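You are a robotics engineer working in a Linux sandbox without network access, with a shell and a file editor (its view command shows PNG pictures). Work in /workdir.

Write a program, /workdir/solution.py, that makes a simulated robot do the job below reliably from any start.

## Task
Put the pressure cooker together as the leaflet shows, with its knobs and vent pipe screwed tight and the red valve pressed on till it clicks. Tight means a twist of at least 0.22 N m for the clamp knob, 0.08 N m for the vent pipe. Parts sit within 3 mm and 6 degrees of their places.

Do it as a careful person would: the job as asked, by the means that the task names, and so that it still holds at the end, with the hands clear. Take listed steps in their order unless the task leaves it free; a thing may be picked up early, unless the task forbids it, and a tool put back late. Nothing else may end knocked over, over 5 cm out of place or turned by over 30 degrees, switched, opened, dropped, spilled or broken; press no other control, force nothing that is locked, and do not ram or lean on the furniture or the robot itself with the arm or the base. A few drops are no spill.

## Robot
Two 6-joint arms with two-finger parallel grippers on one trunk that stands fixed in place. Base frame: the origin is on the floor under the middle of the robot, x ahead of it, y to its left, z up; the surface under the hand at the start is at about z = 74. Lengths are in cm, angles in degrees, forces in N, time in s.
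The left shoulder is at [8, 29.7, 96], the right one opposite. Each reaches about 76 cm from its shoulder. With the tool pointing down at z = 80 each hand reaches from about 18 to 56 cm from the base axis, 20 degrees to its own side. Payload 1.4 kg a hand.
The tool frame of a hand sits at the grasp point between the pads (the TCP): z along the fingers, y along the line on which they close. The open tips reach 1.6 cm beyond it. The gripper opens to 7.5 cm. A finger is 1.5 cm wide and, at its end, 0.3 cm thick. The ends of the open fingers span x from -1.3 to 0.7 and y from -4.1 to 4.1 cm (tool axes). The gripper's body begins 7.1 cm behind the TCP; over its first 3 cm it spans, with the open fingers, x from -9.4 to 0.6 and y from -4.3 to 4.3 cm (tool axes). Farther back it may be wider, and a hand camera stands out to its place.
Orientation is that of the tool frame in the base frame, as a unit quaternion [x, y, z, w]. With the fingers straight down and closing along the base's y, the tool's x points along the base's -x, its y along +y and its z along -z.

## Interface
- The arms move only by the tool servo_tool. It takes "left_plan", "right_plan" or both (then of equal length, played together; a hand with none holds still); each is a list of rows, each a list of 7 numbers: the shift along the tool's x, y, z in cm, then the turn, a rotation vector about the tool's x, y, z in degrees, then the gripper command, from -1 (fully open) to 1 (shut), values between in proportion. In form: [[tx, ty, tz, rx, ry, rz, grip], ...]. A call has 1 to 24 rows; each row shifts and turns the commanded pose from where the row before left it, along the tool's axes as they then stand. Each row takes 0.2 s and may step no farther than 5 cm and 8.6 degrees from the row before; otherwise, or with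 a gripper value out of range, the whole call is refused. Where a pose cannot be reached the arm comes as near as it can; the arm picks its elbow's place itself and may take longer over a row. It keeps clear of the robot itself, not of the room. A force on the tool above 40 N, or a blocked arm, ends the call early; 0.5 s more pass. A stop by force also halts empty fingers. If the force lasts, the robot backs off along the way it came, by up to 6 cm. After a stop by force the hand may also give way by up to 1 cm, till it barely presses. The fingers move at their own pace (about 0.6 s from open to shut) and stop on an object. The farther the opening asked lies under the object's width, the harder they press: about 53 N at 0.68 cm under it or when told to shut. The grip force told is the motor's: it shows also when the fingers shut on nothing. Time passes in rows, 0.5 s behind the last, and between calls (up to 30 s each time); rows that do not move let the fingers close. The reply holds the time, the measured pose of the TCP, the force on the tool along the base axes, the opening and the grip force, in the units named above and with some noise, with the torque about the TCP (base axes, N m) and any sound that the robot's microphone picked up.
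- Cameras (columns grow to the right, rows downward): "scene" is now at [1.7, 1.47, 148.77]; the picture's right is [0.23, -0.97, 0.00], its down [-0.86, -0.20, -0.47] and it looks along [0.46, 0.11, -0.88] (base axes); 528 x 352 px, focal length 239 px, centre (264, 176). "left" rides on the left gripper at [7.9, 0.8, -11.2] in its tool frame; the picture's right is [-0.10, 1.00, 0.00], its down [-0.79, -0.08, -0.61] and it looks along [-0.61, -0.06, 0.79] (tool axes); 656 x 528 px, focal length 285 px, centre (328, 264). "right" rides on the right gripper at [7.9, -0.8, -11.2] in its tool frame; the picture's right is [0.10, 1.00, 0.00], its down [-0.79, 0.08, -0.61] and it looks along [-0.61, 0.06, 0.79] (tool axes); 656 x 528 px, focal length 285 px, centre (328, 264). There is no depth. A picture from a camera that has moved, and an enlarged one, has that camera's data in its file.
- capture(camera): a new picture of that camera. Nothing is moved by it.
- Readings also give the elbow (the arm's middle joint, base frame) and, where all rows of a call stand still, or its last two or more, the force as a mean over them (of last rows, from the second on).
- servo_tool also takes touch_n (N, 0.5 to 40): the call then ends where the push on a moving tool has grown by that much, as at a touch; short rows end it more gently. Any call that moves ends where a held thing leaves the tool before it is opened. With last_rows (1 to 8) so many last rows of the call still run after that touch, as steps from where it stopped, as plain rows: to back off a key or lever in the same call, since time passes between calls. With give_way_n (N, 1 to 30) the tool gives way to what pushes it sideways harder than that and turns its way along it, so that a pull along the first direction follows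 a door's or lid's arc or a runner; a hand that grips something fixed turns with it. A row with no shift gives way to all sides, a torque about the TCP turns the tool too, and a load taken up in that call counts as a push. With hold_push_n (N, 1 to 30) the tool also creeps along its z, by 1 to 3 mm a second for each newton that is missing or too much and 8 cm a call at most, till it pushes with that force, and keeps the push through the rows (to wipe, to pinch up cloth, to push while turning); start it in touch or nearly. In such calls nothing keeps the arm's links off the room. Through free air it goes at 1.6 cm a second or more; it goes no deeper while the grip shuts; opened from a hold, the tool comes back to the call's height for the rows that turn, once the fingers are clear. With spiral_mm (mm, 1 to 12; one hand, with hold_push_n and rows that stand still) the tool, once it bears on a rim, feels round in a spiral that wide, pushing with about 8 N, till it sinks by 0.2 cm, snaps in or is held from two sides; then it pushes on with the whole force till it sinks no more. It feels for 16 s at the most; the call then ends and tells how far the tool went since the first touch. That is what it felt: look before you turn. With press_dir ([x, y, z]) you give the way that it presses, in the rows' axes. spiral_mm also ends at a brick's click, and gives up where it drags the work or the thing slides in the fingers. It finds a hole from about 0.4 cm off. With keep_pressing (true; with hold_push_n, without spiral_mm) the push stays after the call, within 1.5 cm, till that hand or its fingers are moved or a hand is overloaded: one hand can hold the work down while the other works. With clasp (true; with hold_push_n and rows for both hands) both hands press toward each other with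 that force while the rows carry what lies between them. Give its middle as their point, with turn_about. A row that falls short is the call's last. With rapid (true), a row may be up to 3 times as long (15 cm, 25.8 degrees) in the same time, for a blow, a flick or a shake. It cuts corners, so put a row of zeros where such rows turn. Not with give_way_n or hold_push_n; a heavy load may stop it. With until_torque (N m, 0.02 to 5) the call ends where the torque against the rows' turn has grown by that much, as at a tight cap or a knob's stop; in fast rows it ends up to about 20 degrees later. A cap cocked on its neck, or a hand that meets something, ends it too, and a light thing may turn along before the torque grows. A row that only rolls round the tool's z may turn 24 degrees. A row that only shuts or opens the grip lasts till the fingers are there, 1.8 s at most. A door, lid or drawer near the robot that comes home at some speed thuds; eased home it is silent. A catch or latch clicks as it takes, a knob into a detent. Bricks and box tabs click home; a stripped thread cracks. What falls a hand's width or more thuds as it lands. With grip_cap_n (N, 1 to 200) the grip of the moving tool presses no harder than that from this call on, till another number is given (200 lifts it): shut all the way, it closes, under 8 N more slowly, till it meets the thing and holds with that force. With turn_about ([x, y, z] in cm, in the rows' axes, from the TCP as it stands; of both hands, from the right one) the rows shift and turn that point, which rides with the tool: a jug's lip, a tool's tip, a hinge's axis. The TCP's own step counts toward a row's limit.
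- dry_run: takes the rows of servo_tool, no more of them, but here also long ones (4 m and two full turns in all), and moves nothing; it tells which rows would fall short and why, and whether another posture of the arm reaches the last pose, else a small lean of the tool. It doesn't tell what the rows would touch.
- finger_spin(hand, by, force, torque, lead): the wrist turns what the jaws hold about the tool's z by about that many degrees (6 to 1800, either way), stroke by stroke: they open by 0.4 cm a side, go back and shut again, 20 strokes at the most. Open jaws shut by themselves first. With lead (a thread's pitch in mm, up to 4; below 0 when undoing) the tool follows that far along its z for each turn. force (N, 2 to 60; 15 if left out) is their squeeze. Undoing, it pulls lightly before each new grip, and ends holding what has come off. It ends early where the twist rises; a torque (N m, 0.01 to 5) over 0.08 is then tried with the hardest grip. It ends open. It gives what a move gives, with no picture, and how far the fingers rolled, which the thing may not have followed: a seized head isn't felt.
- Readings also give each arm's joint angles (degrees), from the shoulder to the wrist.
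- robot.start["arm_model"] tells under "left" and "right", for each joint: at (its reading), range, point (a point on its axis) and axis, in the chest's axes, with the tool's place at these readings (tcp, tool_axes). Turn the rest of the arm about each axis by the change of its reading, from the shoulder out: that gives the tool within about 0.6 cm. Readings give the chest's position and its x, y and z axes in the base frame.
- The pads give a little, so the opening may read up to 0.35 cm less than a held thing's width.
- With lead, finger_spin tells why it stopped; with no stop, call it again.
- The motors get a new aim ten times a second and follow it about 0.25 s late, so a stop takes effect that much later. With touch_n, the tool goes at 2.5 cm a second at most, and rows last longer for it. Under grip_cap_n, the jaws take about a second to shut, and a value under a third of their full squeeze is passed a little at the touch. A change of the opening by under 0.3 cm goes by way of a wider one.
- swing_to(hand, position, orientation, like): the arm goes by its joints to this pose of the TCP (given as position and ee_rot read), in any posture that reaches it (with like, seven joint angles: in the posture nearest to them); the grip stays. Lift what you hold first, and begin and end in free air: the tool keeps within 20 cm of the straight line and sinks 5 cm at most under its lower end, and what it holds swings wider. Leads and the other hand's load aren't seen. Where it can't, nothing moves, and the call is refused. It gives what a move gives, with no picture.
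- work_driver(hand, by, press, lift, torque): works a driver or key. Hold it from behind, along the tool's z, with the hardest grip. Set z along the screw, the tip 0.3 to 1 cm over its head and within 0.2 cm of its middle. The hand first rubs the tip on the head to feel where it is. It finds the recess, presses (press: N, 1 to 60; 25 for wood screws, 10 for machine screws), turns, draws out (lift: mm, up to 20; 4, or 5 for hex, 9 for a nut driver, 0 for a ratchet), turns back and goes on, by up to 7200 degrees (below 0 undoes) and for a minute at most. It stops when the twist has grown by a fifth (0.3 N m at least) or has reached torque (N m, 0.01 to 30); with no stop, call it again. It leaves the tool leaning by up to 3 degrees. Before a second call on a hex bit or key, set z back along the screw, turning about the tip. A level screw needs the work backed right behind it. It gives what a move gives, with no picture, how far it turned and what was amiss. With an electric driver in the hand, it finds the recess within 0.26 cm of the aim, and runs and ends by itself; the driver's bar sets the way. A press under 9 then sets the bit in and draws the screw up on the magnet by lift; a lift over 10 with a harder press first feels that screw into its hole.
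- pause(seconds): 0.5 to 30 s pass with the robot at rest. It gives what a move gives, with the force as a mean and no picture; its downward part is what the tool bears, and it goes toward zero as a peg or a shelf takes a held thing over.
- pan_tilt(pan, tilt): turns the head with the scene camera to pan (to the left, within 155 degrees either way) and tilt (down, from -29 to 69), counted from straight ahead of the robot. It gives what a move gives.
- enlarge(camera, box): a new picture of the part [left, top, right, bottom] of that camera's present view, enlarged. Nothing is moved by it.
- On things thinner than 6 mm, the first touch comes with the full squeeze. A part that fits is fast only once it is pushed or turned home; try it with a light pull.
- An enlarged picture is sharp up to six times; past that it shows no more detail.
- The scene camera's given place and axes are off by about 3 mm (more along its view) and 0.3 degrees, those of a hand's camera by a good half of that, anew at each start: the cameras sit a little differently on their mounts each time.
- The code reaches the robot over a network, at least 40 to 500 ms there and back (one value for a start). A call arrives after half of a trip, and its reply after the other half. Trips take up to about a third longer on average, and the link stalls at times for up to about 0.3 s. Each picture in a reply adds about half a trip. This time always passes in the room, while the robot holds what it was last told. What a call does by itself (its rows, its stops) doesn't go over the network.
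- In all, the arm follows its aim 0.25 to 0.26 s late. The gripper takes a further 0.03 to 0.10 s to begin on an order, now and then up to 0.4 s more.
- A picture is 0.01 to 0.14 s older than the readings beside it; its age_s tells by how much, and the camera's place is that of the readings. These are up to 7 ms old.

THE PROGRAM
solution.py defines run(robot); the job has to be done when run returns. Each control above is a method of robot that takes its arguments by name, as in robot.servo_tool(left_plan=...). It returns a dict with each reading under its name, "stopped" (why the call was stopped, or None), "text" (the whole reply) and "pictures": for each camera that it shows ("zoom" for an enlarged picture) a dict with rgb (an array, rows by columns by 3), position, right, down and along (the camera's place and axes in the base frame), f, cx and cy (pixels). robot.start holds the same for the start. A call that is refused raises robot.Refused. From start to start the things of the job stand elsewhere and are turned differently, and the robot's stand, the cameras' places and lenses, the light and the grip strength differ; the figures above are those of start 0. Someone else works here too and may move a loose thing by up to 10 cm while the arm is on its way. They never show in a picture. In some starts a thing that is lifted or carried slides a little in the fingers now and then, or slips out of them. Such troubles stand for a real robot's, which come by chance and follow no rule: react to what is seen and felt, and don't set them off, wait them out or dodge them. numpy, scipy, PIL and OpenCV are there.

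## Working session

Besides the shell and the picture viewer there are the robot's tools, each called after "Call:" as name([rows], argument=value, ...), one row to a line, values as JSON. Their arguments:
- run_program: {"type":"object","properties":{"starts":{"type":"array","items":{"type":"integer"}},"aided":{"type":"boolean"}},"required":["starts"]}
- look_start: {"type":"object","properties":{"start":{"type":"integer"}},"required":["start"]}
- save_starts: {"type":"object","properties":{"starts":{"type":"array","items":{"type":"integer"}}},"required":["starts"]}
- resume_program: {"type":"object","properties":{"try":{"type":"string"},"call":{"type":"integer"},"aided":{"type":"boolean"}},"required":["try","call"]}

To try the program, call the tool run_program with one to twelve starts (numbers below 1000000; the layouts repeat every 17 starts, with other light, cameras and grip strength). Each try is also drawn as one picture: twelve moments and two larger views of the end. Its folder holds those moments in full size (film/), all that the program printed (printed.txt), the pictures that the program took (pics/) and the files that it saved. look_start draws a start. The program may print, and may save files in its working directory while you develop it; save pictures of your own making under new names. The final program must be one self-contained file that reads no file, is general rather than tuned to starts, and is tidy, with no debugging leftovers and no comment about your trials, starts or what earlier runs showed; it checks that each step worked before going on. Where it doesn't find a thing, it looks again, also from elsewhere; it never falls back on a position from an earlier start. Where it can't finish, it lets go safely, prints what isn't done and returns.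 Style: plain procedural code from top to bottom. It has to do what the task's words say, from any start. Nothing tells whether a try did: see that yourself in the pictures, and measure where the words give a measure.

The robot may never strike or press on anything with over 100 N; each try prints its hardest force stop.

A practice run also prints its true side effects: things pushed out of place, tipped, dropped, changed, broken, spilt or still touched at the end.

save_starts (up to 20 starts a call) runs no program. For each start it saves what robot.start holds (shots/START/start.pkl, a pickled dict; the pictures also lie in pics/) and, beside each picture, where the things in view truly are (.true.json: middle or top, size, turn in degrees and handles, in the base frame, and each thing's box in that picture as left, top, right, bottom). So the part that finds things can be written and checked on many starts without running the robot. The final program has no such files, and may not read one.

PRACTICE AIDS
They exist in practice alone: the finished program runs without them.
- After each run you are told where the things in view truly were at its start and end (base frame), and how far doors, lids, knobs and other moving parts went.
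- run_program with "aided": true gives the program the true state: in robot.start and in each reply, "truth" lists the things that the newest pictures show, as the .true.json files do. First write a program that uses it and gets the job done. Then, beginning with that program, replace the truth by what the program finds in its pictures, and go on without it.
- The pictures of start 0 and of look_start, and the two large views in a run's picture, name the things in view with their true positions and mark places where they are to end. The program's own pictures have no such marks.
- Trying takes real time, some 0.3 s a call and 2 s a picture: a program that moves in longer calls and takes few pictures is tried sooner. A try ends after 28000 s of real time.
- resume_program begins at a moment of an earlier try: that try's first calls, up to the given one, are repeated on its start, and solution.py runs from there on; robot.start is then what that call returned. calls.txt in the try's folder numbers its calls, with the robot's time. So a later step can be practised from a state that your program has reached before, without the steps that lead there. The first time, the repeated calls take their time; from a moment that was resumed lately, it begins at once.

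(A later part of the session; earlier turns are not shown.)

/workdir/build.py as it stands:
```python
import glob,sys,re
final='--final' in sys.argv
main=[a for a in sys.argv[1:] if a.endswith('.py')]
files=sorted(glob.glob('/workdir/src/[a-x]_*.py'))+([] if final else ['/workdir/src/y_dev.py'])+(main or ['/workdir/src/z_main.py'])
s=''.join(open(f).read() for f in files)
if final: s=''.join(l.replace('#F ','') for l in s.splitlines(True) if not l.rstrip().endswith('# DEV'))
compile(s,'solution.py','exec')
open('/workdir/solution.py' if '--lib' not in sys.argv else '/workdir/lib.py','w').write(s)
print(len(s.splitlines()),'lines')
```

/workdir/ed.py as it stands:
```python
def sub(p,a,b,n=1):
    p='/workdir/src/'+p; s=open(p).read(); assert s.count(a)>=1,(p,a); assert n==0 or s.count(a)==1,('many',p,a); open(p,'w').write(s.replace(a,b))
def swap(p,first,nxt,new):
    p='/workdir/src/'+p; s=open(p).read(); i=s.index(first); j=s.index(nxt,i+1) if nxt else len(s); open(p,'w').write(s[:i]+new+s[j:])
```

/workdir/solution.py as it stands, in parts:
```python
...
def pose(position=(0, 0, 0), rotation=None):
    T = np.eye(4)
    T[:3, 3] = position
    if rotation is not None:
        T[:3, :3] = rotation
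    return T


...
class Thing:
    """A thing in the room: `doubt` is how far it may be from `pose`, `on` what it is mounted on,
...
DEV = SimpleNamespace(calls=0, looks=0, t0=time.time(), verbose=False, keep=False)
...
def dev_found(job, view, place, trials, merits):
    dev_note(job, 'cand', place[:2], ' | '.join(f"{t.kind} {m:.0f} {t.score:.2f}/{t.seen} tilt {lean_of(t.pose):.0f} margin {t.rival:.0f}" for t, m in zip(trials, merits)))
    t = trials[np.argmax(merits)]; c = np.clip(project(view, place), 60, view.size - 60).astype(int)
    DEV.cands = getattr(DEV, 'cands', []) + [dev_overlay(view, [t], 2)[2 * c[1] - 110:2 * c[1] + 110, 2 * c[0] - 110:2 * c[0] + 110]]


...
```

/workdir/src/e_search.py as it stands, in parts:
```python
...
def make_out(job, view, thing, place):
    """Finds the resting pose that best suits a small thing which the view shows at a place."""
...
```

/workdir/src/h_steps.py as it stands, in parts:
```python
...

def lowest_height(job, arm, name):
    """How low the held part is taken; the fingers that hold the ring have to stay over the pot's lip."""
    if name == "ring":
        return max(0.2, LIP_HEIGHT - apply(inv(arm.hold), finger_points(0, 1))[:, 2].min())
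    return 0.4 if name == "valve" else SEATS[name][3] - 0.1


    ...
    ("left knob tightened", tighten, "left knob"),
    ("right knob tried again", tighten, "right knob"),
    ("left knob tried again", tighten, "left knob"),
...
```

```bash
cd /workdir && cat src/a_geom.py src/b_models.py src/c_vision.py
```

```text
"""Assembles the pressure cooker: basket, ring, lid, clamp knobs, vent pipe, valve, weight.

Lengths are in cm and angles in degrees unless a name says otherwise.  Poses are 4x4 matrices.
Things are found by fitting the edges of simple solid models to the camera pictures.
"""
import re
from functools import lru_cache
from types import SimpleNamespace

import cv2
import numpy as np
from numpy.linalg import inv
from scipy.spatial.transform import Rotation

UP = np.array([0.0, 0.0, 1.0])


# ---------------------------------------------------------------- geometry

def unit(v):
    v = np.asarray(v, float)
    return v / (np.linalg.norm(v, axis=-1, keepdims=True) + 1e-12)


def norm(v):
    return float(np.linalg.norm(v))


def wrap(angle, period=360):
    return (angle + period / 2) % period - period / 2


def heading(v):
    return float(np.degrees(np.arctan2(v[1], v[0])))


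def toward(angle):
    return np.array([np.cos(np.radians(angle)), np.sin(np.radians(angle)), 0.0])


def angle_between(a, b):
    return float(np.degrees(np.arccos(np.clip(unit(a) @ unit(b), -1, 1))))


def rot(vector):
    """Rotation matrix of a rotation vector in degrees."""
    return cv2.Rodrigues(np.radians(np.asarray(vector, float)))[0]


def rotvec(matrix):
    return Rotation.from_matrix(matrix[:3, :3]).as_rotvec(degrees=True)


def turn_onto(a, b):
    """The shortest rotation vector that takes direction a to direction b."""
    axis = np.cross(a, b)
    return unit(axis if norm(axis) > 1e-9 else [1, 0, 0]) * angle_between(a, b)


def pose(position=(0, 0, 0), rotation=None):
    T = np.eye(4)
    T[:3, 3] = position
    if rotation is not None:
        T[:3, :3] = rotation
    return T


def level_pose(position, yaw=0.0):
    return pose(position, rot([0, 0, yaw]))


def tool_pose(position, yaw, lean):
    """Fingers down and closing level, leaning by `lean` so that they point out towards `yaw`."""
    return pose(position, rot([0, 0, yaw]) @ rot([0, -lean, 0]) @ np.diag([-1.0, 1.0, -1.0]))


def apply(T, points):
    return np.asarray(points, float) @ T[:3, :3].T + T[:3, 3]


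def shifted(T, shift):
    return pose(T[:3, 3] + shift, T[:3, :3])


def turned(T, vector, about=None):
    about = T[:3, 3] if about is None else np.asarray(about, float)
    R = rot(vector)
    return pose(about + R @ (T[:3, 3] - about), R @ T[:3, :3])


def twisted(T, twist):
    """A pose shifted by the first three numbers and turned by the last three (radians)."""
    return shifted(turned(T, np.degrees(twist[3:])), twist[:3])


def twist_between(A, B):
    return np.r_[B[:3, 3] - A[:3, 3], np.radians(rotvec(B @ inv(A)))]


def blend(A, B, t):
    return twisted(A, t * twist_between(A, B))


def lean_of(T):
    return angle_between(T[:3, 2], UP)


# ---------------------------------------------------------------- models of the things

TABLE_Z, BOARD_Z, SLAT_Z = 74.0, 75.2, 76.0
BOARD_HALF = np.array([17.0, 44.0])
TABLE_MARGIN = 4.0                      # the table's front edge lies this far before the board's
STUD_Y, STUD_TOP, HANDLE_Z = 10.38, 12.54, 6.2   # in the pot's frame: origin under its middle, studs on y
BASKET_SEAT, RING_SEAT, LID_SEAT = 0.5, 9.48, 9.68
PIN_X, DOME_Z, LUG_TOP = 4.41, 2.35, 1.06   # in the lid's frame: brass stud on +x
RING_RADIUS, LIP_HEIGHT = 8.2, 0.33
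SIDES = (-1, 1)

# For each part: what it is mounted on, its seat in that thing's frame, the height over the seat at
# which it clears what it goes over, and the height at which it comes to rest when it is let go.
SEATS = {
    "basket": ("pot", pose(BASKET_SEAT * UP), 9.4, 0),
    "ring": ("pot", pose(RING_SEAT * UP), 0.5, 0),
    "lid": ("pot", pose(LID_SEAT * UP), 2.35, 0),
    "left knob": ("pot", pose([0, STUD_Y, LID_SEAT + LUG_TOP]), 1.8, 0.7),
    "right knob": ("pot", pose([0, -STUD_Y, LID_SEAT + LUG_TOP]), 1.8, 0.7),
    "vent pipe": ("lid", pose([PIN_X, 0, DOME_Z + 0.05]), 1.1, 0.33),
    "valve": ("lid", pose([-PIN_X, 0, DOME_Z]), 1.0, 0),
    "weight": ("vent pipe", pose(2.3 * UP), 1.62, 0),
}


def make_shape(profiles=(), circles=(), walls=(), lines=(), blocks=(), plates=()):
    """A solid of turned profiles (x, y, [(r, z)...]) and boxes (middle, half size, rounding).

    Circles (x, y, r, z), the contours of walls (x, y, r, low, high) and of blocks, and lines are
    the edges looked for in pictures.  Plates only hide and stand in the way.
    """
    cones = [(x, y, r0, z0, r1, z1 + 0.004 * (z1 == z0)) for x, y, profile in profiles
             for (r0, z0), (r1, z1) in zip(profile, profile[1:])]
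    blocks, plates = ([(np.array(m, float), np.array(h, float), r) for m, h, r in boxes]
                      for boxes in (blocks, plates))
    skin = [middle + half * np.array(corner) - half
            for middle, half, _ in blocks + plates for corner in np.ndindex(3, 3, 3)]
    skin += [(x + r * np.cos(a), y + r * np.sin(a), z) for x, y, profile in profiles
             for r, z in profile for a in np.linspace(0, 2 * np.pi, 7 + int(3 * r))[1:]]
    return SimpleNamespace(cones=np.array(cones, float).reshape(-1, 6), circles=list(circles),
                           walls=list(walls), lines=list(lines), blocks=blocks, plates=plates,
                           skin=np.array(skin), size=np.linalg.norm(skin, axis=1).max(),
                           middle=(np.min(skin, 0) + np.max(skin, 0))[2] / 2 * UP)


def round_shape(profile, circles, walls=()):
    return make_shape([(0, 0, profile)], [(0, 0, *c) for c in circles], [(0, 0, *w) for w in walls])


SHAPES = {
    "board": make_shape(blocks=[((0, 0, -0.6), (*BOARD_HALF, 0.6), 0.2)]),
    "pot": make_shape(
        profiles=[(0, 0, [(0, 0), (7.96, 0), (7.96, 8.93), (9.07, 8.93), (9.07, 9.84), (8.9, 9.84),
                          (8.7, 9.46), (7.68, 9.46), (7.68, 0.3), (0, 0.3)])]
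        + [(0, s * STUD_Y, [(0.38, 9.4), (0.38, 12.45), (0.31, STUD_TOP), (0, STUD_TOP)]) for s in SIDES],
        circles=[(0, 0, 9.07, 9.84), (0, 0, 7.68, 9.47), (0, 0, 9.07, 8.93)]
        + [(0, s * STUD_Y, 0.31, STUD_TOP) for s in SIDES],
        walls=[(0, 0, 9.07, 8.93, 9.84), (0, 0, 7.96, 1, 8.9)]
        + [(0, s * STUD_Y, 0.38, 9.5, 12.45) for s in SIDES],
        blocks=[((0, s * 10.39, 8.82), (1.58, 1.58, 0.57), 0.27) for s in SIDES]
        + [((0, s * 10.32, HANDLE_Z), (2.35, 2.42, 0.61), 0.41) for s in SIDES]),
    "lid": make_shape(
        profiles=[(0, 0, [(0, 0), (7.4, 0), (7.4, 0.55), (8.84, 0.55), (8.84, 1.1), (7.9, 1.1),
                          (6.8, 1.9), (5, 2.32), (0.88, 2.37), (0.88, 3.5), (1.59, 3.98),
                          (1.59, 5.2), (1.3, 5.5), (0, 5.5)])]
        + [(s * PIN_X, 0, [(0.28, 2.3), (0.28, 3.2), (0.2, 3.3), (0, 3.3)]) for s in SIDES],
        circles=[(0, 0, 8.84, 1.1), (0, 0, 8.84, 0.55), (0, 0, 7.9, 1.12), (0, 0, 1.59, 3.98),
                 (0, 0, 1.3, 5.5), (0, 0, 0.88, 2.39), (PIN_X, 0, 0.2, 3.47), (-PIN_X, 0, 0.32, 3.31)]
        + [(0, s * STUD_Y, 0.53, LUG_TOP) for s in SIDES],
        walls=[(0, 0, 1.59, 3.98, 5.2), (0, 0, 0.88, 2.4, 3.5),
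               (PIN_X, 0, 0.29, 2.4, 3.3), (-PIN_X, 0, 0.38, 2.4, 3.15)],
        lines=[((-1.56, 11.94 * s, z), (1.56, 11.94 * s, z)) for s in SIDES for z in (0.55, LUG_TOP)]
        + [((1.56 * t, 9 * s, z), (1.56 * t, 11.94 * s, z))
           for s in SIDES for t in SIDES for z in (0.55, LUG_TOP)],
        plates=[((0, s * 10.27, 0.8), (1.56, 1.67, 0.25), 0) for s in SIDES]),
    "basket": round_shape(
        [(0, 0), (7.2, 0), (7.2, 4.8), (7, 4.8), (7, 0.3), (0.35, 0.3), (0.35, 6), (1.1, 6),
         (1.1, 7.6), (0.9, 7.8), (0, 7.8)],
        [(7.2, 4.8), (7, 4.8), (1.1, 6), (0.9, 7.8)], [(1.1, 6, 7.6)]),
    "ring": round_shape(
        [(8.6, 0), (8.6, 0.8), (7.72, 0.8), (7.72, 0), (8.6, 0)],
        [(8.6, 0.8), (7.72, 0.8), (8.6, 0), (7.72, 0)]),
    "knob": round_shape(
        [(0, 0), (0.97, 0), (0.97, 0.77), (1.74, 0.77), (1.74, 2.55), (0, 2.55)],
        [(0.45, 0), (0.97, 0), (1.74, 0.77), (1.74, 2.55), (0.43, 2.55)],
        [(0.97, 0, 0.77), (1.74, 0.77, 2.55)]),
    "vent": round_shape(
        [(0, 0), (1.13, 0), (1.13, 1.57), (0.34, 1.57), (0.34, 3.82), (0.27, 3.92), (0, 3.92)],
        [(0.4, 0), (1.13, 0), (1.13, 1.57), (0.34, 1.58), (0.27, 3.92)],
        [(1.13, 0, 1.57), (0.34, 1.57, 3.82)]),
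    "valve": round_shape(
        [(0, 0), (0.88, 0), (0.88, 1.63), (0.71, 1.87), (0, 1.87)],
        [(0.45, 0), (0.88, 0), (0.88, 0.97), (0.88, 1.63), (0.71, 1.87)], [(0.88, 0, 1.63)]),
    "weight": round_shape(
        [(0, 0), (1.39, 0), (1.39, 2.55), (1.13, 2.87), (0, 2.87)],
        [(0.45, 0), (1.39, 0), (1.39, 1.65), (1.39, 2.55), (1.13, 2.87)], [(1.39, 0, 2.55)]),
}

# Colours, as weights of the logarithms of red, green and blue and the least sum of these.
TINTS = dict(board=((-1, 1, 0), 0.12), ring=((1, -1, 0), 0.42), valve=((1, -1, 0), 0.42),
             vent=((0.5, 0.5, -1), 0.35))

# Where a thing is gripped: the width between the fingers, the height over its foot, and how far
# out along the fingers that point lies.  Small parts are turned over with a grip at their middle.
GRIPS = dict(basket=(2.2, 7.0, 0.7), ring=(0.8, 1.0, 0.7), lid=(3.1, 4.9, 0.7), knob=(3.5, 2.0, 0.7),
             vent=(2.25, 1.45, 0.7), valve=(1.8, 1.4, 0.7), weight=(2.75, 1.9, 0.7))
MIDDLE_GRIPS = dict(knob=(3.5, 1.66, 0.9), vent=(2.25, 0.95, 1.1), valve=(1.8, 0.95, 1.1), weight=(2.75, 1.45, 0.9))
PIPE_GRIP = (0.7, 3.1, 0.7)
SMALL_KINDS = tuple(MIDDLE_GRIPS)

# The hand, in the tool frame: the middle of the pads, cuts through a finger (z, x from, x to,
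# thickness), and the outer and inner outline of an open finger as the hand's camera sees it.
FULL_GAP = 7.5
PAD = np.array([-0.15, 0.0, 0.7])
FINGER_CUTS = np.array([(-5.7, -5.5, 0.7, 2.5), (-2, -2.8, 0.7, 0.9), (0, -1.3, 0.65, 0.5), (1.6, -0.4, 0.4, 0.35)])
FINGER_OUTLINES = (np.array([(0.4, 4.15, 1.5), (0.62, 4.19, 0), (0.7, 4.61, -2), (0.7, 5.52, -4)]),
                   np.array([(-0.51, 3.75, 1.5), (-1.85, 3.75, 0), (-4.51, 3.75, -4.2)]))
SHAPES["fingers"] = make_shape(
    lines=[(a * [1, s, 1], b * [1, s, 1]) for line in FINGER_OUTLINES for a, b in zip(line, line[1:]) for s in SIDES],
    plates=[((-4.4, 0, -9), (5, 4.3, 2), 0)])


class Thing:
    """A thing in the room: `doubt` is how far it may be from `pose`, `on` what it is mounted on,
    `wound` by how many degrees it has been screwed down, `snug` whether it has met its seat so."""

    def __init__(self, kind, where, doubt=0.08):
        self.kind, self.shape, self.pose, self.doubt = kind, SHAPES[kind], where, doubt
        self.width, self.grip_height, self.grip_depth = GRIPS.get(kind, (0, 0, 0))
        self.on, self.found, self.lifted, self.wound, self.snug = None, False, False, 0.0, False
        self.score, self.seen = 0.0, 0


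def finger_points(gap, side):
    """Points all over a finger, in the tool frame."""
    points = []
    for z in np.r_[-5.7, -4.5, -3.5, np.linspace(-2.6, 1.6, 8)]:
        first, last, thickness = (np.interp(z, FINGER_CUTS[:, 0], column) for column in FINGER_CUTS.T[1:])
        points += [(x, gap / 2, z) for x in (first, last)]
        points += [(x, gap / 2 + thickness, z) for x in np.linspace(first, last, 4)]
    return np.array(points) * [1, side, 1]


@lru_cache(maxsize=64)
def hand_balls(gap):
    """The hand with its camera as rows of (x, y, z, radius) in the tool frame."""
    balls = [(8.6, 0, -12.2, 3.2), (4, 0, -12.5, 1.2), (-4.4, 0, -12, 4), (-4.4, 0, -17, 4)]
    balls += [(x, y, -8, 1.8) for x in (-1, -4.4, -7.8) for y in np.linspace(-1, 1, 4) * (gap / 2 + 1)]
    return np.array(balls + [(*p, 0) for side in SIDES for p in finger_points(gap, side)], float)


def distance_to(thing, points):
    """Distances from points in the room to a thing's surface."""
    local = apply(inv(thing.pose), points)
    nearest = np.full(len(local), 99.0)
    if len(thing.shape.cones):
        x, y, r0, z0, r1, z1 = thing.shape.cones.T
        r, z = np.hypot(local[:, :1] - x, local[:, 1:2] - y) - r0, local[:, 2:] - z0
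        t = np.clip((r * (r1 - r0) + z * (z1 - z0)) / ((r1 - r0) ** 2 + (z1 - z0) ** 2), 0, 1)
        nearest = np.hypot(r - t * (r1 - r0), z - t * (z1 - z0)).min(1)
    for middle, half, _ in thing.shape.blocks + thing.shape.plates:
        beyond = np.abs(local - middle) - half
        nearest = np.minimum(nearest, np.linalg.norm(np.maximum(beyond, 0), axis=1)
                             + np.minimum(beyond.max(1), 0))
    return nearest


# ---------------------------------------------------------------- pictures and edge fitting

def make_view(picture):
    """A picture with its camera's pose (x right, y down, z along the view)."""
    axes = np.array([picture["right"], picture["down"], picture["along"]], float).T
    rgb = np.ascontiguousarray(picture["rgb"])
    return SimpleNamespace(
        rgb=rgb, pose=pose(picture["position"], Rotation.from_matrix(axes).as_matrix()),
        f=float(picture["f"]), centre=np.array([picture["cx"], picture["cy"]], float),
        size=np.array(rgb.shape[1::-1]), hidden=np.zeros(rgb.shape[:2], np.uint8), fine=False,
        smooth=cv2.GaussianBlur(rgb.astype(np.float32) + 12, (0, 0), 0.8))


def project(view, points):
    local = apply(inv(view.pose), points)
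    return view.centre + view.f * local[..., :2] / np.maximum(local[..., 2:], 0.05)


def sample(image, pixels):
    """Interpolated values at an array (rows, columns, 2) of picture points."""
    at = (pixels - 0.5).astype(np.float32)
    return cv2.remap(image, at[..., 0], at[..., 1], cv2.INTER_LINEAR,
                     borderMode=cv2.BORDER_REPLICATE)


def in_sight(view, points):
    pixels = project(view, points)
    inside = np.all((pixels > 3) & (pixels < view.size - 3), axis=-1)
    column, row = np.moveaxis(np.clip(pixels, 0, view.size - 1).astype(int), -1, 0)
    return inside & (view.hidden[row, column] == 0)


def line_points(a, b, spacing):
    count = int(np.clip(norm(b - a) / spacing, 2, 200))
    return a + (np.arange(count)[:, None] + 0.5) / count * (b - a), np.tile((b - a) / count, (count, 1))


def outline(shape, eye, spacing):
    """A shape's edges and contours as seen from `eye`, in its frame: points, and steps between."""
    pieces = []
    for x, y, radius, z in shape.circles:
        count = int(np.clip(6.3 * radius / spacing, 16, 200))
        a = np.arange(count) * 2 * np.pi / count
        pieces.append((np.c_[x + radius * np.cos(a), y + radius * np.sin(a), 0 * a + z],
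                       np.c_[-np.sin(a), np.cos(a), 0 * a] * 2 * np.pi * radius / count))
    for x, y, radius, low, high in shape.walls:
        away = np.hypot(eye[0] - x, eye[1] - y)
        if away > radius * 1.05:
            for side in SIDES:
                angle = heading(eye - [x, y, 0]) + side * np.degrees(np.arccos(radius / away))
                foot = np.array([x, y, 0]) + radius * toward(angle)
                pieces.append(line_points(foot + low * UP, foot + high * UP, spacing))
    for a, b in shape.lines:
        pieces.append(line_points(np.array(a, float), np.array(b, float), spacing))
    for middle, half, rounding in shape.blocks:
        for k, first, second in np.ndindex(3, 2, 2):
            signs = np.roll([0, 2 * first - 1, 2 * second - 1], k)
            centre, way = middle + signs * (half - rounding), np.eye(3)[k]
            if np.prod((signs * (eye - centre))[signs != 0]) < 0:
                out = unit(np.cross(way, eye - centre))
                centre = centre + rounding * out * np.sign(out @ signs)
                reach = way * (half[k] - rounding)
                pieces.append(line_points(centre - reach, centre + reach, spacing))
    return np.vstack([p[0] for p in pieces]), np.vstack([p[1] for p in pieces])


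def covered(shape, points, eye):
    """Which points (in the shape's frame) the shape hides from `eye`."""
    way = eye - points
    start = 0.12 / np.linalg.norm(way, axis=1)[:, None]
    x, y, r0, z0, r1, z1 = shape.cones.T
    px, py, pz = points[:, :1] - x, points[:, 1:2] - y, points[:, 2:]
    dx, dy, dz = way[:, :1], way[:, 1:2], way[:, 2:]
    slope = (r1 - r0) / (z1 - z0)
    radius, growth = r0 + slope * (pz - z0) - 0.015, slope * dz
    a = dx * dx + dy * dy - growth * growth + 1e-12
    b = px * dx + py * dy - radius * growth
    root = b * b - a * (px * px + py * py - radius * radius)
    hit = np.zeros(len(points), bool)
    for sign in (-1, 1):
        t = (-b + sign * np.sqrt(np.maximum(root, 0))) / a
        part = (pz + t * dz - z0) / (z1 - z0)
        hit |= ((root > 0) & (t > start) & (t < 1) & (part >= 0) & (part <= 1)).any(1)
    for middle, half, rounding in shape.blocks + shape.plates:
        ends = [(middle + s * (half - 0.02 - 0.4 * rounding) - points) / (way + 1e-12) for s in (-1, 1)]
        enter, leave = np.minimum(*ends).max(1), np.maximum(*ends).min(1)
        hit |= (enter < leave) & (leave > start[:, 0]) & (enter < 1)
    return hit


def visible_edges(view, thing, things, pixels_apart=5.0):
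    """The points and directions, in the room, of the thing's edges that the view shows."""
    eye = view.pose[:3, 3]
    spacing = 0.6 * pixels_apart * max(norm(thing.pose[:3, 3] - eye), 10) / view.f
    points, steps = outline(thing.shape, apply(inv(thing.pose), eye), spacing)
    points, steps = apply(thing.pose, points), steps @ thing.pose[:3, :3].T
    lengths = np.linalg.norm(project(view, points + steps) - project(view, points), axis=1)
    marks = np.floor(np.cumsum(np.minimum(lengths / pixels_apart, 1)))
    keep = (np.diff(marks, prepend=0) > 0) & in_sight(view, points)
    points, ways, keep = points[keep], unit(steps[keep]), keep[keep]
    sight = unit(points - eye)
    for other in things:
        offset = other.pose[:3, 3] - eye
        near = keep & (offset @ offset - (sight @ offset) ** 2 < other.shape.size ** 2)
        if near.any() and other.kind != "board":
            back = inv(other.pose)
            keep[near] = ~covered(other.shape, apply(back, points[near]), apply(back, eye))
    return points[keep], ways[keep]


def tinted(kind, colours):
    """From 0 to 1: how far these colours may be those of a thing of that kind."""
    weights, least = TINTS[kind]
    return np.clip((np.log(colours) @ np.float32(weights) - least) / 0.12 + 0.5, 0, 1)


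def edge_candidates(view, thing, points, ways, reach):
    """Looks across each model edge; gives its normal, and the offsets and strengths of edges.

    For a coloured thing only edges with its colour on its own side count, and for a steel one none
    that border on the red ring.
    """
    pixels = project(view, points)
    along = unit(project(view, points + 0.01 * ways) - pixels)
    normal = np.c_[-along[:, 1], along[:, 0]]
    core = apply(inv(thing.pose), points) * [1, 1, 0]
    core = apply(thing.pose, unit(core) * RING_RADIUS * (thing.kind == "ring") + thing.shape.middle)
    inward = project(view, points + 0.01 * (core - points)) - pixels
    normal *= np.where((normal * inward).sum(1) < 0, -1, 1)[:, None]
    step = 0.5 if reach < 8 else 1.0
    offsets = np.arange(-int(reach / step) - 2, int(reach / step) + 5) * step
    line = pixels[:, None] + offsets[None, :, None] * normal[:, None]
    profile = sum(sample(view.smooth, line + k * along[:, None]) for k in (-1.5, 0, 1.5)) / 3
    slope = np.linalg.norm(profile[:, 2:-2] - profile[:, :-4], axis=2) / (2 * step)
    before, here, after = slope[:, :-2], slope[:, 1:-1], slope[:, 2:]
    peak = (here >= before) & (here > after)
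    bend = np.where(peak, before - 2 * here + after, -1e9)
    strength = peak * np.clip((here / profile[:, 2:-4].mean(2) - 0.03) / 0.12, 0, 1)
    inner, outer = profile[:, 6:] if step < 1 else profile[:, 4:-2], profile[:, :-6]
    if thing.kind in TINTS:
        strength = strength * tinted(thing.kind, inner)
    elif thing.kind in ("pot", "lid", "basket"):
        strength = strength * (1 - np.maximum(tinted("ring", inner), tinted("ring", outer)))
    return normal, offsets[2:-4] + 0.5 * step * (before - after) / bend, strength


def freedom(members, shift, turn, axes=None, about=None):
    """Lets views and things move together, with these spreads along and about the axes."""
    axes = np.eye(3) if axes is None else axes[:3, :3]
    basis = np.zeros((6, 6))
    basis[:3, :3], basis[3:, 3:] = axes * np.asarray(shift), axes * np.radians(turn)
    about = members[0].pose[:3, 3] if about is None else about
    return SimpleNamespace(members=members, basis=basis, about=np.array(about, float))


def edge_term(view, thing, things, freedoms, spread):
    """The edge candidates of a thing in a view, and how the freedoms move its edges there."""
    points, ways = visible_edges(view, thing, things, max(5.0, spread))
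    if len(points) == 0:
        return thing, np.zeros((0, 6 * len(freedoms))), np.zeros((0, 1)), np.zeros((0, 1))
    normal, offset, strength = edge_candidates(view, thing, points, ways, max(3, 2.3 * spread))
    local = apply(inv(view.pose), points)
    pull = np.c_[normal, -(normal * local[:, :2]).sum(1) / local[:, 2]]
    pull = (pull * view.f / local[:, 2:]) @ view.pose[:3, :3].T
    jacobian = np.zeros((len(points), 6 * len(freedoms)))
    for k, f in enumerate(freedoms):
        sign = any(m is thing for m in f.members) - any(m is view for m in f.members)
        if sign:
            jacobian[:, 6 * k:6 * k + 6] = sign * np.c_[pull, np.cross(points - f.about, pull)] @ f.basis
    return thing, jacobian, offset, strength


def displace(freedoms, amounts):
    for f, amount in zip(freedoms, amounts.reshape(-1, 6)):
        twist = f.basis @ amount
        for member in f.members:
            member.pose = shifted(turned(member.pose, np.degrees(twist[3:]), f.about), twist[:3])
        f.about = f.about + twist[:3]


def fit_edges(views, things, freedoms, blur, others=(), start=None):
    """Moves things and views within their freedoms till the models' edges meet the pictures'.

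    `blur` lists how far (pixels) each round looks.  Each thing gets `score`, the share of its
    visible edges that the pictures bear out, and `seen`, their number.  Gives the fit's merit
    and the covariance left in the freedoms.
    """
    size = 6 * len(freedoms)
    total = np.zeros(size) if start is None else start.copy()
    displace(freedoms, total)
    for spread in blur:
        terms = []
        for view in views:
            if spread < 4 or not view.fine:
                terms += [edge_term(view, thing, [*things, *others], freedoms, spread) for thing in things]
        step = np.zeros(size)
        for _ in range(6):
            stiffness, force = np.eye(size), -(total + step)
            for thing in things:
                thing.score, thing.seen = 0.0, 0
            for thing, jacobian, offset, strength in terms:
                miss = offset - (jacobian @ step)[:, None]
                weight = strength * np.exp(-0.5 * (miss / spread) ** 2)
                support = weight.sum(1)
                trust = support / (support + 0.15)
                gain = trust * 0.4 / spread ** 2
                stiffness += jacobian.T @ (jacobian * gain[:, None])
                force += jacobian.T @ (gain * (weight * miss).sum(1) / (support + 1e-9))
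                thing.score += trust.sum()
                thing.seen += len(trust)
            step += np.linalg.solve(stiffness, force)
        total += step
        displace(freedoms, step)
    for thing in things:
        thing.score /= max(thing.seen, 1)
    return sum(t.score * t.seen for t in things) - 0.5 * total @ total, inv(stiffness)
```

```bash
cd /workdir && python3 build.py --lib && python3 build.py --final && (python3 -m pyflakes solution.py 2>&1 | head; awk 'length>120{print FILENAME": "FNR": "length}' solution.py; grep -n -i "dev\b\|dev_\|debug\|open(\|pickle\|truth\|trial\|start [0-9]\|run [0-9]" solution.py; grep -n "print(" solution.py; tail -25 solution.py) && python3 - <<'E'
import ast,re
s=open('/workdir/solution.py').read(); t=ast.parse(s)
names=[n.name for n in t.body if isinstance(n,(ast.FunctionDef,ast.ClassDef))]
for n in t.body:
    if isinstance(n,ast.Assign):
        for x in ast.walk(n.targets[0]):
            if isinstance(x,ast.Name): names.append(x.id)
print('unused',[n for n in names if len(re.findall(r'\b'+n+r'\b',s))<2])
for f in ast.walk(t):
    if isinstance(f,ast.FunctionDef):
        st={x.id for x in ast.walk(f) if isinstance(x,ast.Name) and isinstance(x.ctx,ast.Store)}|{a.arg for a in f.args.args}
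        ld={x.id for x in ast.walk(f) if isinstance(x,ast.Name) and isinstance(x.ctx,ast.Load)}
        if st-ld-{'_'}: print(f.name,st-ld-{'_'})
import builtins
allst={x.id for x in ast.walk(t) if isinstance(x,ast.Name) and isinstance(x.ctx,ast.Store)}|set(names)|{a.arg for x in ast.walk(t) if isinstance(x,ast.arguments) for a in x.args+[y for y in (x.vararg,x.kwarg) if y]}|set(dir(builtins))|{'re','np','cv2','inv','Rotation','lru_cache','SimpleNamespace'}|{h.name for h in ast.walk(t) if isinstance(h,ast.ExceptHandler)}|{f.name for f in ast.walk(t) if isinstance(f,ast.FunctionDef)}
print('undefined',{x.id for x in ast.walk(t) if isinstance(x,ast.Name)}-allst)
E
```

```text
2232 lines
2084 lines
python3.13: No module named pyflakes
1174:        trials = [Thing(kind, pose()) for kind in kinds]
1175:        merits = [make_out(job, view, trial, place) for trial in trials]
1176:        best = trials[np.argmax(merits)]
2041:            print(f"Trying again: {trouble}.")
2076:        print("The cooker is assembled.")
2078:        print(f"Stopped: {trouble}. Not done: {', '.join(job.todo)}.")
2084:        print(f"The hands could not be taken clear: {trouble}.")
    ("valve pressed on", fit_valve, "valve"),
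    ("weight put on", put_on, "weight"),
]


def run(robot):
    job = SimpleNamespace(robot=robot, now=robot.start, things={}, heard=[], shifts=[], doubted=[], tried=[])
    job.todo = [title for title, *_ in STEPS]
    try:
        job.arms = {side: make_arm(robot.start, side) for side in ("left", "right")}
        get_bearings(job)
        for title, step, *names in STEPS:
            carry_out(job, step, names)
            job.todo.remove(title)
            if "lid" in names:
                del job.things["basket"], job.things["ring"]
        print("The cooker is assembled.")
    except (Unfinished, Upset, robot.Refused) as trouble:
        print(f"Stopped: {trouble}. Not done: {', '.join(job.todo)}.")
    try:
        free_hands(job)
        for arm in job.arms.values():
            park(job, arm)
    except (Upset, robot.Refused) as trouble:
        print(f"The hands could not be taken clear: {trouble}.")
unused []
lowest_height {'job'}
undefined set()
```

```bash
cd /workdir && cat src/e_look.py
```

```text
# ---------------------------------------------------------------- looking

LEAST_SCORE = 0.58
FULL_BLUR = (10, 7, 5, 3.5, 2.5, 1.8, 1.3)


def enlarged(job, camera, view, points, margin=1.15):
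    """An enlarged picture of the camera's present view that holds the points."""
    pixels = project(view, points)
    middle = (pixels.min(0) + pixels.max(0)) / 2
    half = view.size * np.clip(margin * (np.ptp(pixels, axis=0) / view.size).max(), 1 / 6, 1) / 2
    middle = np.clip(middle, half, view.size - half)
    box = [int(round(v)) for v in (*(middle - half), *(middle + half))]
    zoom = make_view(job.robot.enlarge(camera=camera, box=box)["pictures"]["zoom"])
    dev_count(job)  # DEV
    zoom.pose = view.pose.copy()
    return zoom


def hide(view, points, grow=0.0):
    hull = cv2.convexHull(np.clip(project(view, points), -1e4, 1e4).astype(np.int32))
    cv2.fillConvexPoly(view.hidden, hull, 1)
    cv2.polylines(view.hidden, [hull], True, 1, max(1, int(2 * grow)))


def hide_hand(view, tool, gap, grow):
    body = [(x, y, z) for x in (-9.4, 0.7) for y in (-6.5, 6.5) for z in (-5.7, -11)]
    for corners in [body] + [finger_points(gap, side) for side in SIDES]:
        hide(view, apply(tool, corners), grow)


def hide_arms(job, view):
    """Masks both arms in a view of the scene camera."""
    ball = unit(np.array(list(np.ndindex(3, 3, 3))) - 1.0)
    for arm in job.arms.values():
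        tool = hand_pose(job, arm)
        joints = chain(arm, joints_for(arm, tool)[0])[1]
        links = [(joints[1], joints[2], 7), (joints[2], joints[3], 5.5), (joints[3], joints[4], 4.5),
                 (joints[4], apply(tool, (-4.4, 0, -9)), 4),
                 (apply(tool, (0, 0, -13)), apply(tool, (8.6, 0, -12.2)), 3)]
        for a, b, radius in links:
            hide(view, np.vstack([a + radius * ball, b + radius * ball]))
        hide_hand(view, tool, gap_of(job, arm), 0.003 * view.f)


def scene_view(job, points):
    view = enlarged(job, "scene", job.scene, points)
    hide_arms(job, view)
    return view


def hand_views(job, arm, close_up=None):
    """The hand camera's picture, and an enlarged one of some points, with the hand masked."""
    job.now = {**job.now, **job.robot.capture(camera=arm.side)}
    dev_count(job)  # DEV
    views = [make_view(job.now["pictures"][arm.side])]
    tool = hand_pose(job, arm)
    views[0].pose = tool @ arm.camera
    if close_up is not None:
        views.append(enlarged(job, arm.side, views[0], close_up))
        views[1].fine = True
    for view in views:
        hide_hand(view, tool, gap_of(job, arm), 0.006 * view.f)
    return views


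def around(thing, extra=1.0):
    """The corners of a box round a thing, for an enlarged picture."""
    skin = apply(thing.pose, thing.shape.skin)
    return np.array([np.where(corner, skin.max(0) + extra, skin.min(0) - extra)
                     for corner in np.ndindex(2, 2, 2)])


def riders(job, thing):
    """A thing and all that is mounted on it."""
    return [thing] + [t for other in job.things.values() if other.on is thing for t in riders(job, other)]


def middle_of(thing):
    return apply(thing.pose, thing.shape.middle)


def own_freedom(job, arm, thing):
    """The ways in which a thing may lie otherwise than it is thought to."""
    if thing is arm.held:
        tool = thing.pose @ inv(arm.hold)
        swivel = np.array([10, 15, 10] if thing.kind == "ring" else [4, 15, 4])
        return freedom([thing], np.array([1, 0.3, 1]) * thing.doubt + 0.02, swivel * thing.doubt + 0.2,
                       tool, apply(tool, PAD))
    if thing.kind in SMALL_KINDS:
        rise, turns = 0.6, (12, 12, 12)
    else:
        rise, turns = (0.05, (0, 0, 5)) if thing.kind == "pot" else (0.6, (4, 4, 5))
    return freedom(riders(job, thing), np.array([1, 1, rise]) * thing.doubt, np.array(turns) * thing.doubt,
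                   about=middle_of(thing))


def borne_out(group):
    seen = sum(t.seen for t in group)
    return seen > 15 and sum(t.score * t.seen for t in group) > LEAST_SCORE * seen


def look(job, arm, wanted, close_up=None, overhead=None, also=()):
    """Looks from the hand and refines the arm's error and the poses of the wanted things.

    `close_up` and `overhead` are points to take in with an enlarged picture of the hand's camera
    and of the scene camera; `also` are further things to refine.  Nothing is changed unless the
    pictures bear out all the wanted things; tells whether they do.
    """
    own = hand_views(job, arm, close_up)
    views = own + ([] if overhead is None else [scene_view(job, overhead)])
    tool = own[0].pose @ inv(arm.camera)
    if arm.held:
        arm.held.pose = tool @ arm.hold
    everything = [t for t in job.things.values() if t.found]
    free = [*wanted, *also] + [arm.held] * (arm.held is not None and arm.held not in wanted)
    things = [t for t in everything if t.kind == "board" or any(t in riders(job, f) for f in free)
              or (t.doubt < 0.3 and in_sight(own[0], apply(t.pose, t.shape.skin)).mean() > 0.2)]
    others = [t for t in everything if t not in things]
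    terms = error_terms(arm, tool)
    basis = np.linalg.cholesky(terms @ arm.spread @ terms.T + np.diag([1e-4] * 3 + [1e-7] * 3))
    carried = own + [t for t in things if t is arm.held]

    def freedoms():
        return ([SimpleNamespace(members=carried, basis=basis, about=tool[:3, 3])]
                + [own_freedom(job, arm, t) for t in free])

    before = [m.pose for m in views + everything]  # DEV
    found, posterior = best_fit(views, things, others, freedoms, [riders(job, t) for t in wanted] or [things])
    dev_look(job, arm, views, things, before, everything, found)  # DEV
    if not found:
        return False
    true_tool = own[0].pose @ inv(arm.camera)
    gain = arm.spread @ terms.T @ inv(basis @ basis.T)
    arm.error = arm.error + gain @ twist_between(tool, true_tool)
    arm.spread = arm.spread - gain @ basis @ (np.eye(6) - posterior[:6, :6]) @ basis.T @ gain.T
    for thing in wanted:
        thing.doubt = min(thing.doubt, 0.08)
    if arm.held:
        arm.hold = inv(true_tool) @ arm.held.pose
    return True


def best_fit(views, things, others, freedoms, groups, most=12):
    """Fits from several starting points till two agree; keeps the best if it bears out the groups."""
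    members = views + things
    before = [m.pose for m in members]
    random = np.random.RandomState(0)
    fits = []
    while len(fits) < most:
        for member, was in zip(members, before):
            member.pose = was
        ways = freedoms()
        start = random.randn(6 * len(ways)) * (len(fits) > 1) * 0.8
        blur = FULL_BLUR[3:] if len(fits) == 1 else (14,) * (len(fits) > 5) + FULL_BLUR
        merit, posterior = fit_edges(views, things, ways, blur, others, start)
        fits.append(SimpleNamespace(
            merit=merit, posterior=posterior, found=all(map(borne_out, groups)),
            poses=[m.pose for m in members], scores=[(t.score, t.seen) for t in things]))
        fits.sort(key=lambda fit: -fit.merit)
        if len(fits) > 1 and fits[0].found and fits[1].merit > 0.985 * fits[0].merit:
            break
    DEV.fit = (len(fits), fits[0].poses)  # DEV
    for member, where in zip(members, fits[0].poses if fits[0].found else before):
        member.pose = where
    for thing, (score, seen) in zip(things, fits[0].scores):
        thing.score, thing.seen = score, seen
    return fits[0].found, fits[0].posterior
```

```bash
cd /workdir && sed -i 's/lowest_height(job, arm, name)/lowest_height(arm, name)/; s/knob tried again/knob retightened/' src/h_steps.py && python3 - <<'E'
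from ed import *
sub('e_search.py','''        trials = [Thing(kind, pose()) for kind in kinds]
        merits = [make_out(job, view, trial, place) for trial in trials]
        best = trials[np.argmax(merits)]
        dev_found(job, view, place, trials, merits)  # DEV''','''        candidates = [Thing(kind, pose()) for kind in kinds]
        merits = [make_out(job, view, candidate, place) for candidate in candidates]
        best = candidates[np.argmax(merits)]
        dev_found(job, view, place, candidates, merits)  # DEV''')
E
python3 build.py --lib && timeout 300 python3 exp/t_plan.py 4 | tail -3; python3 build.py --final && cp solution.py old/final_038.py && md5sum solution.py && grep -n -i "trial\|lowest_height\|retight" solution.py
```

```text
2232 lines
The cooker is assembled.
   resync left [0. 0. 0.] [ 0. -0. -0.]
   calls 413 cpu 47 robot s 780
2084 lines
faed277c8ea5c704518b4aec240aa28a  solution.py
1856:def lowest_height(arm, name):
1870:        lowest = lowest_height(arm, name)
2056:    ("right knob retightened", tighten, "right knob"),
2057:    ("left knob retightened", tighten, "left knob"),
```

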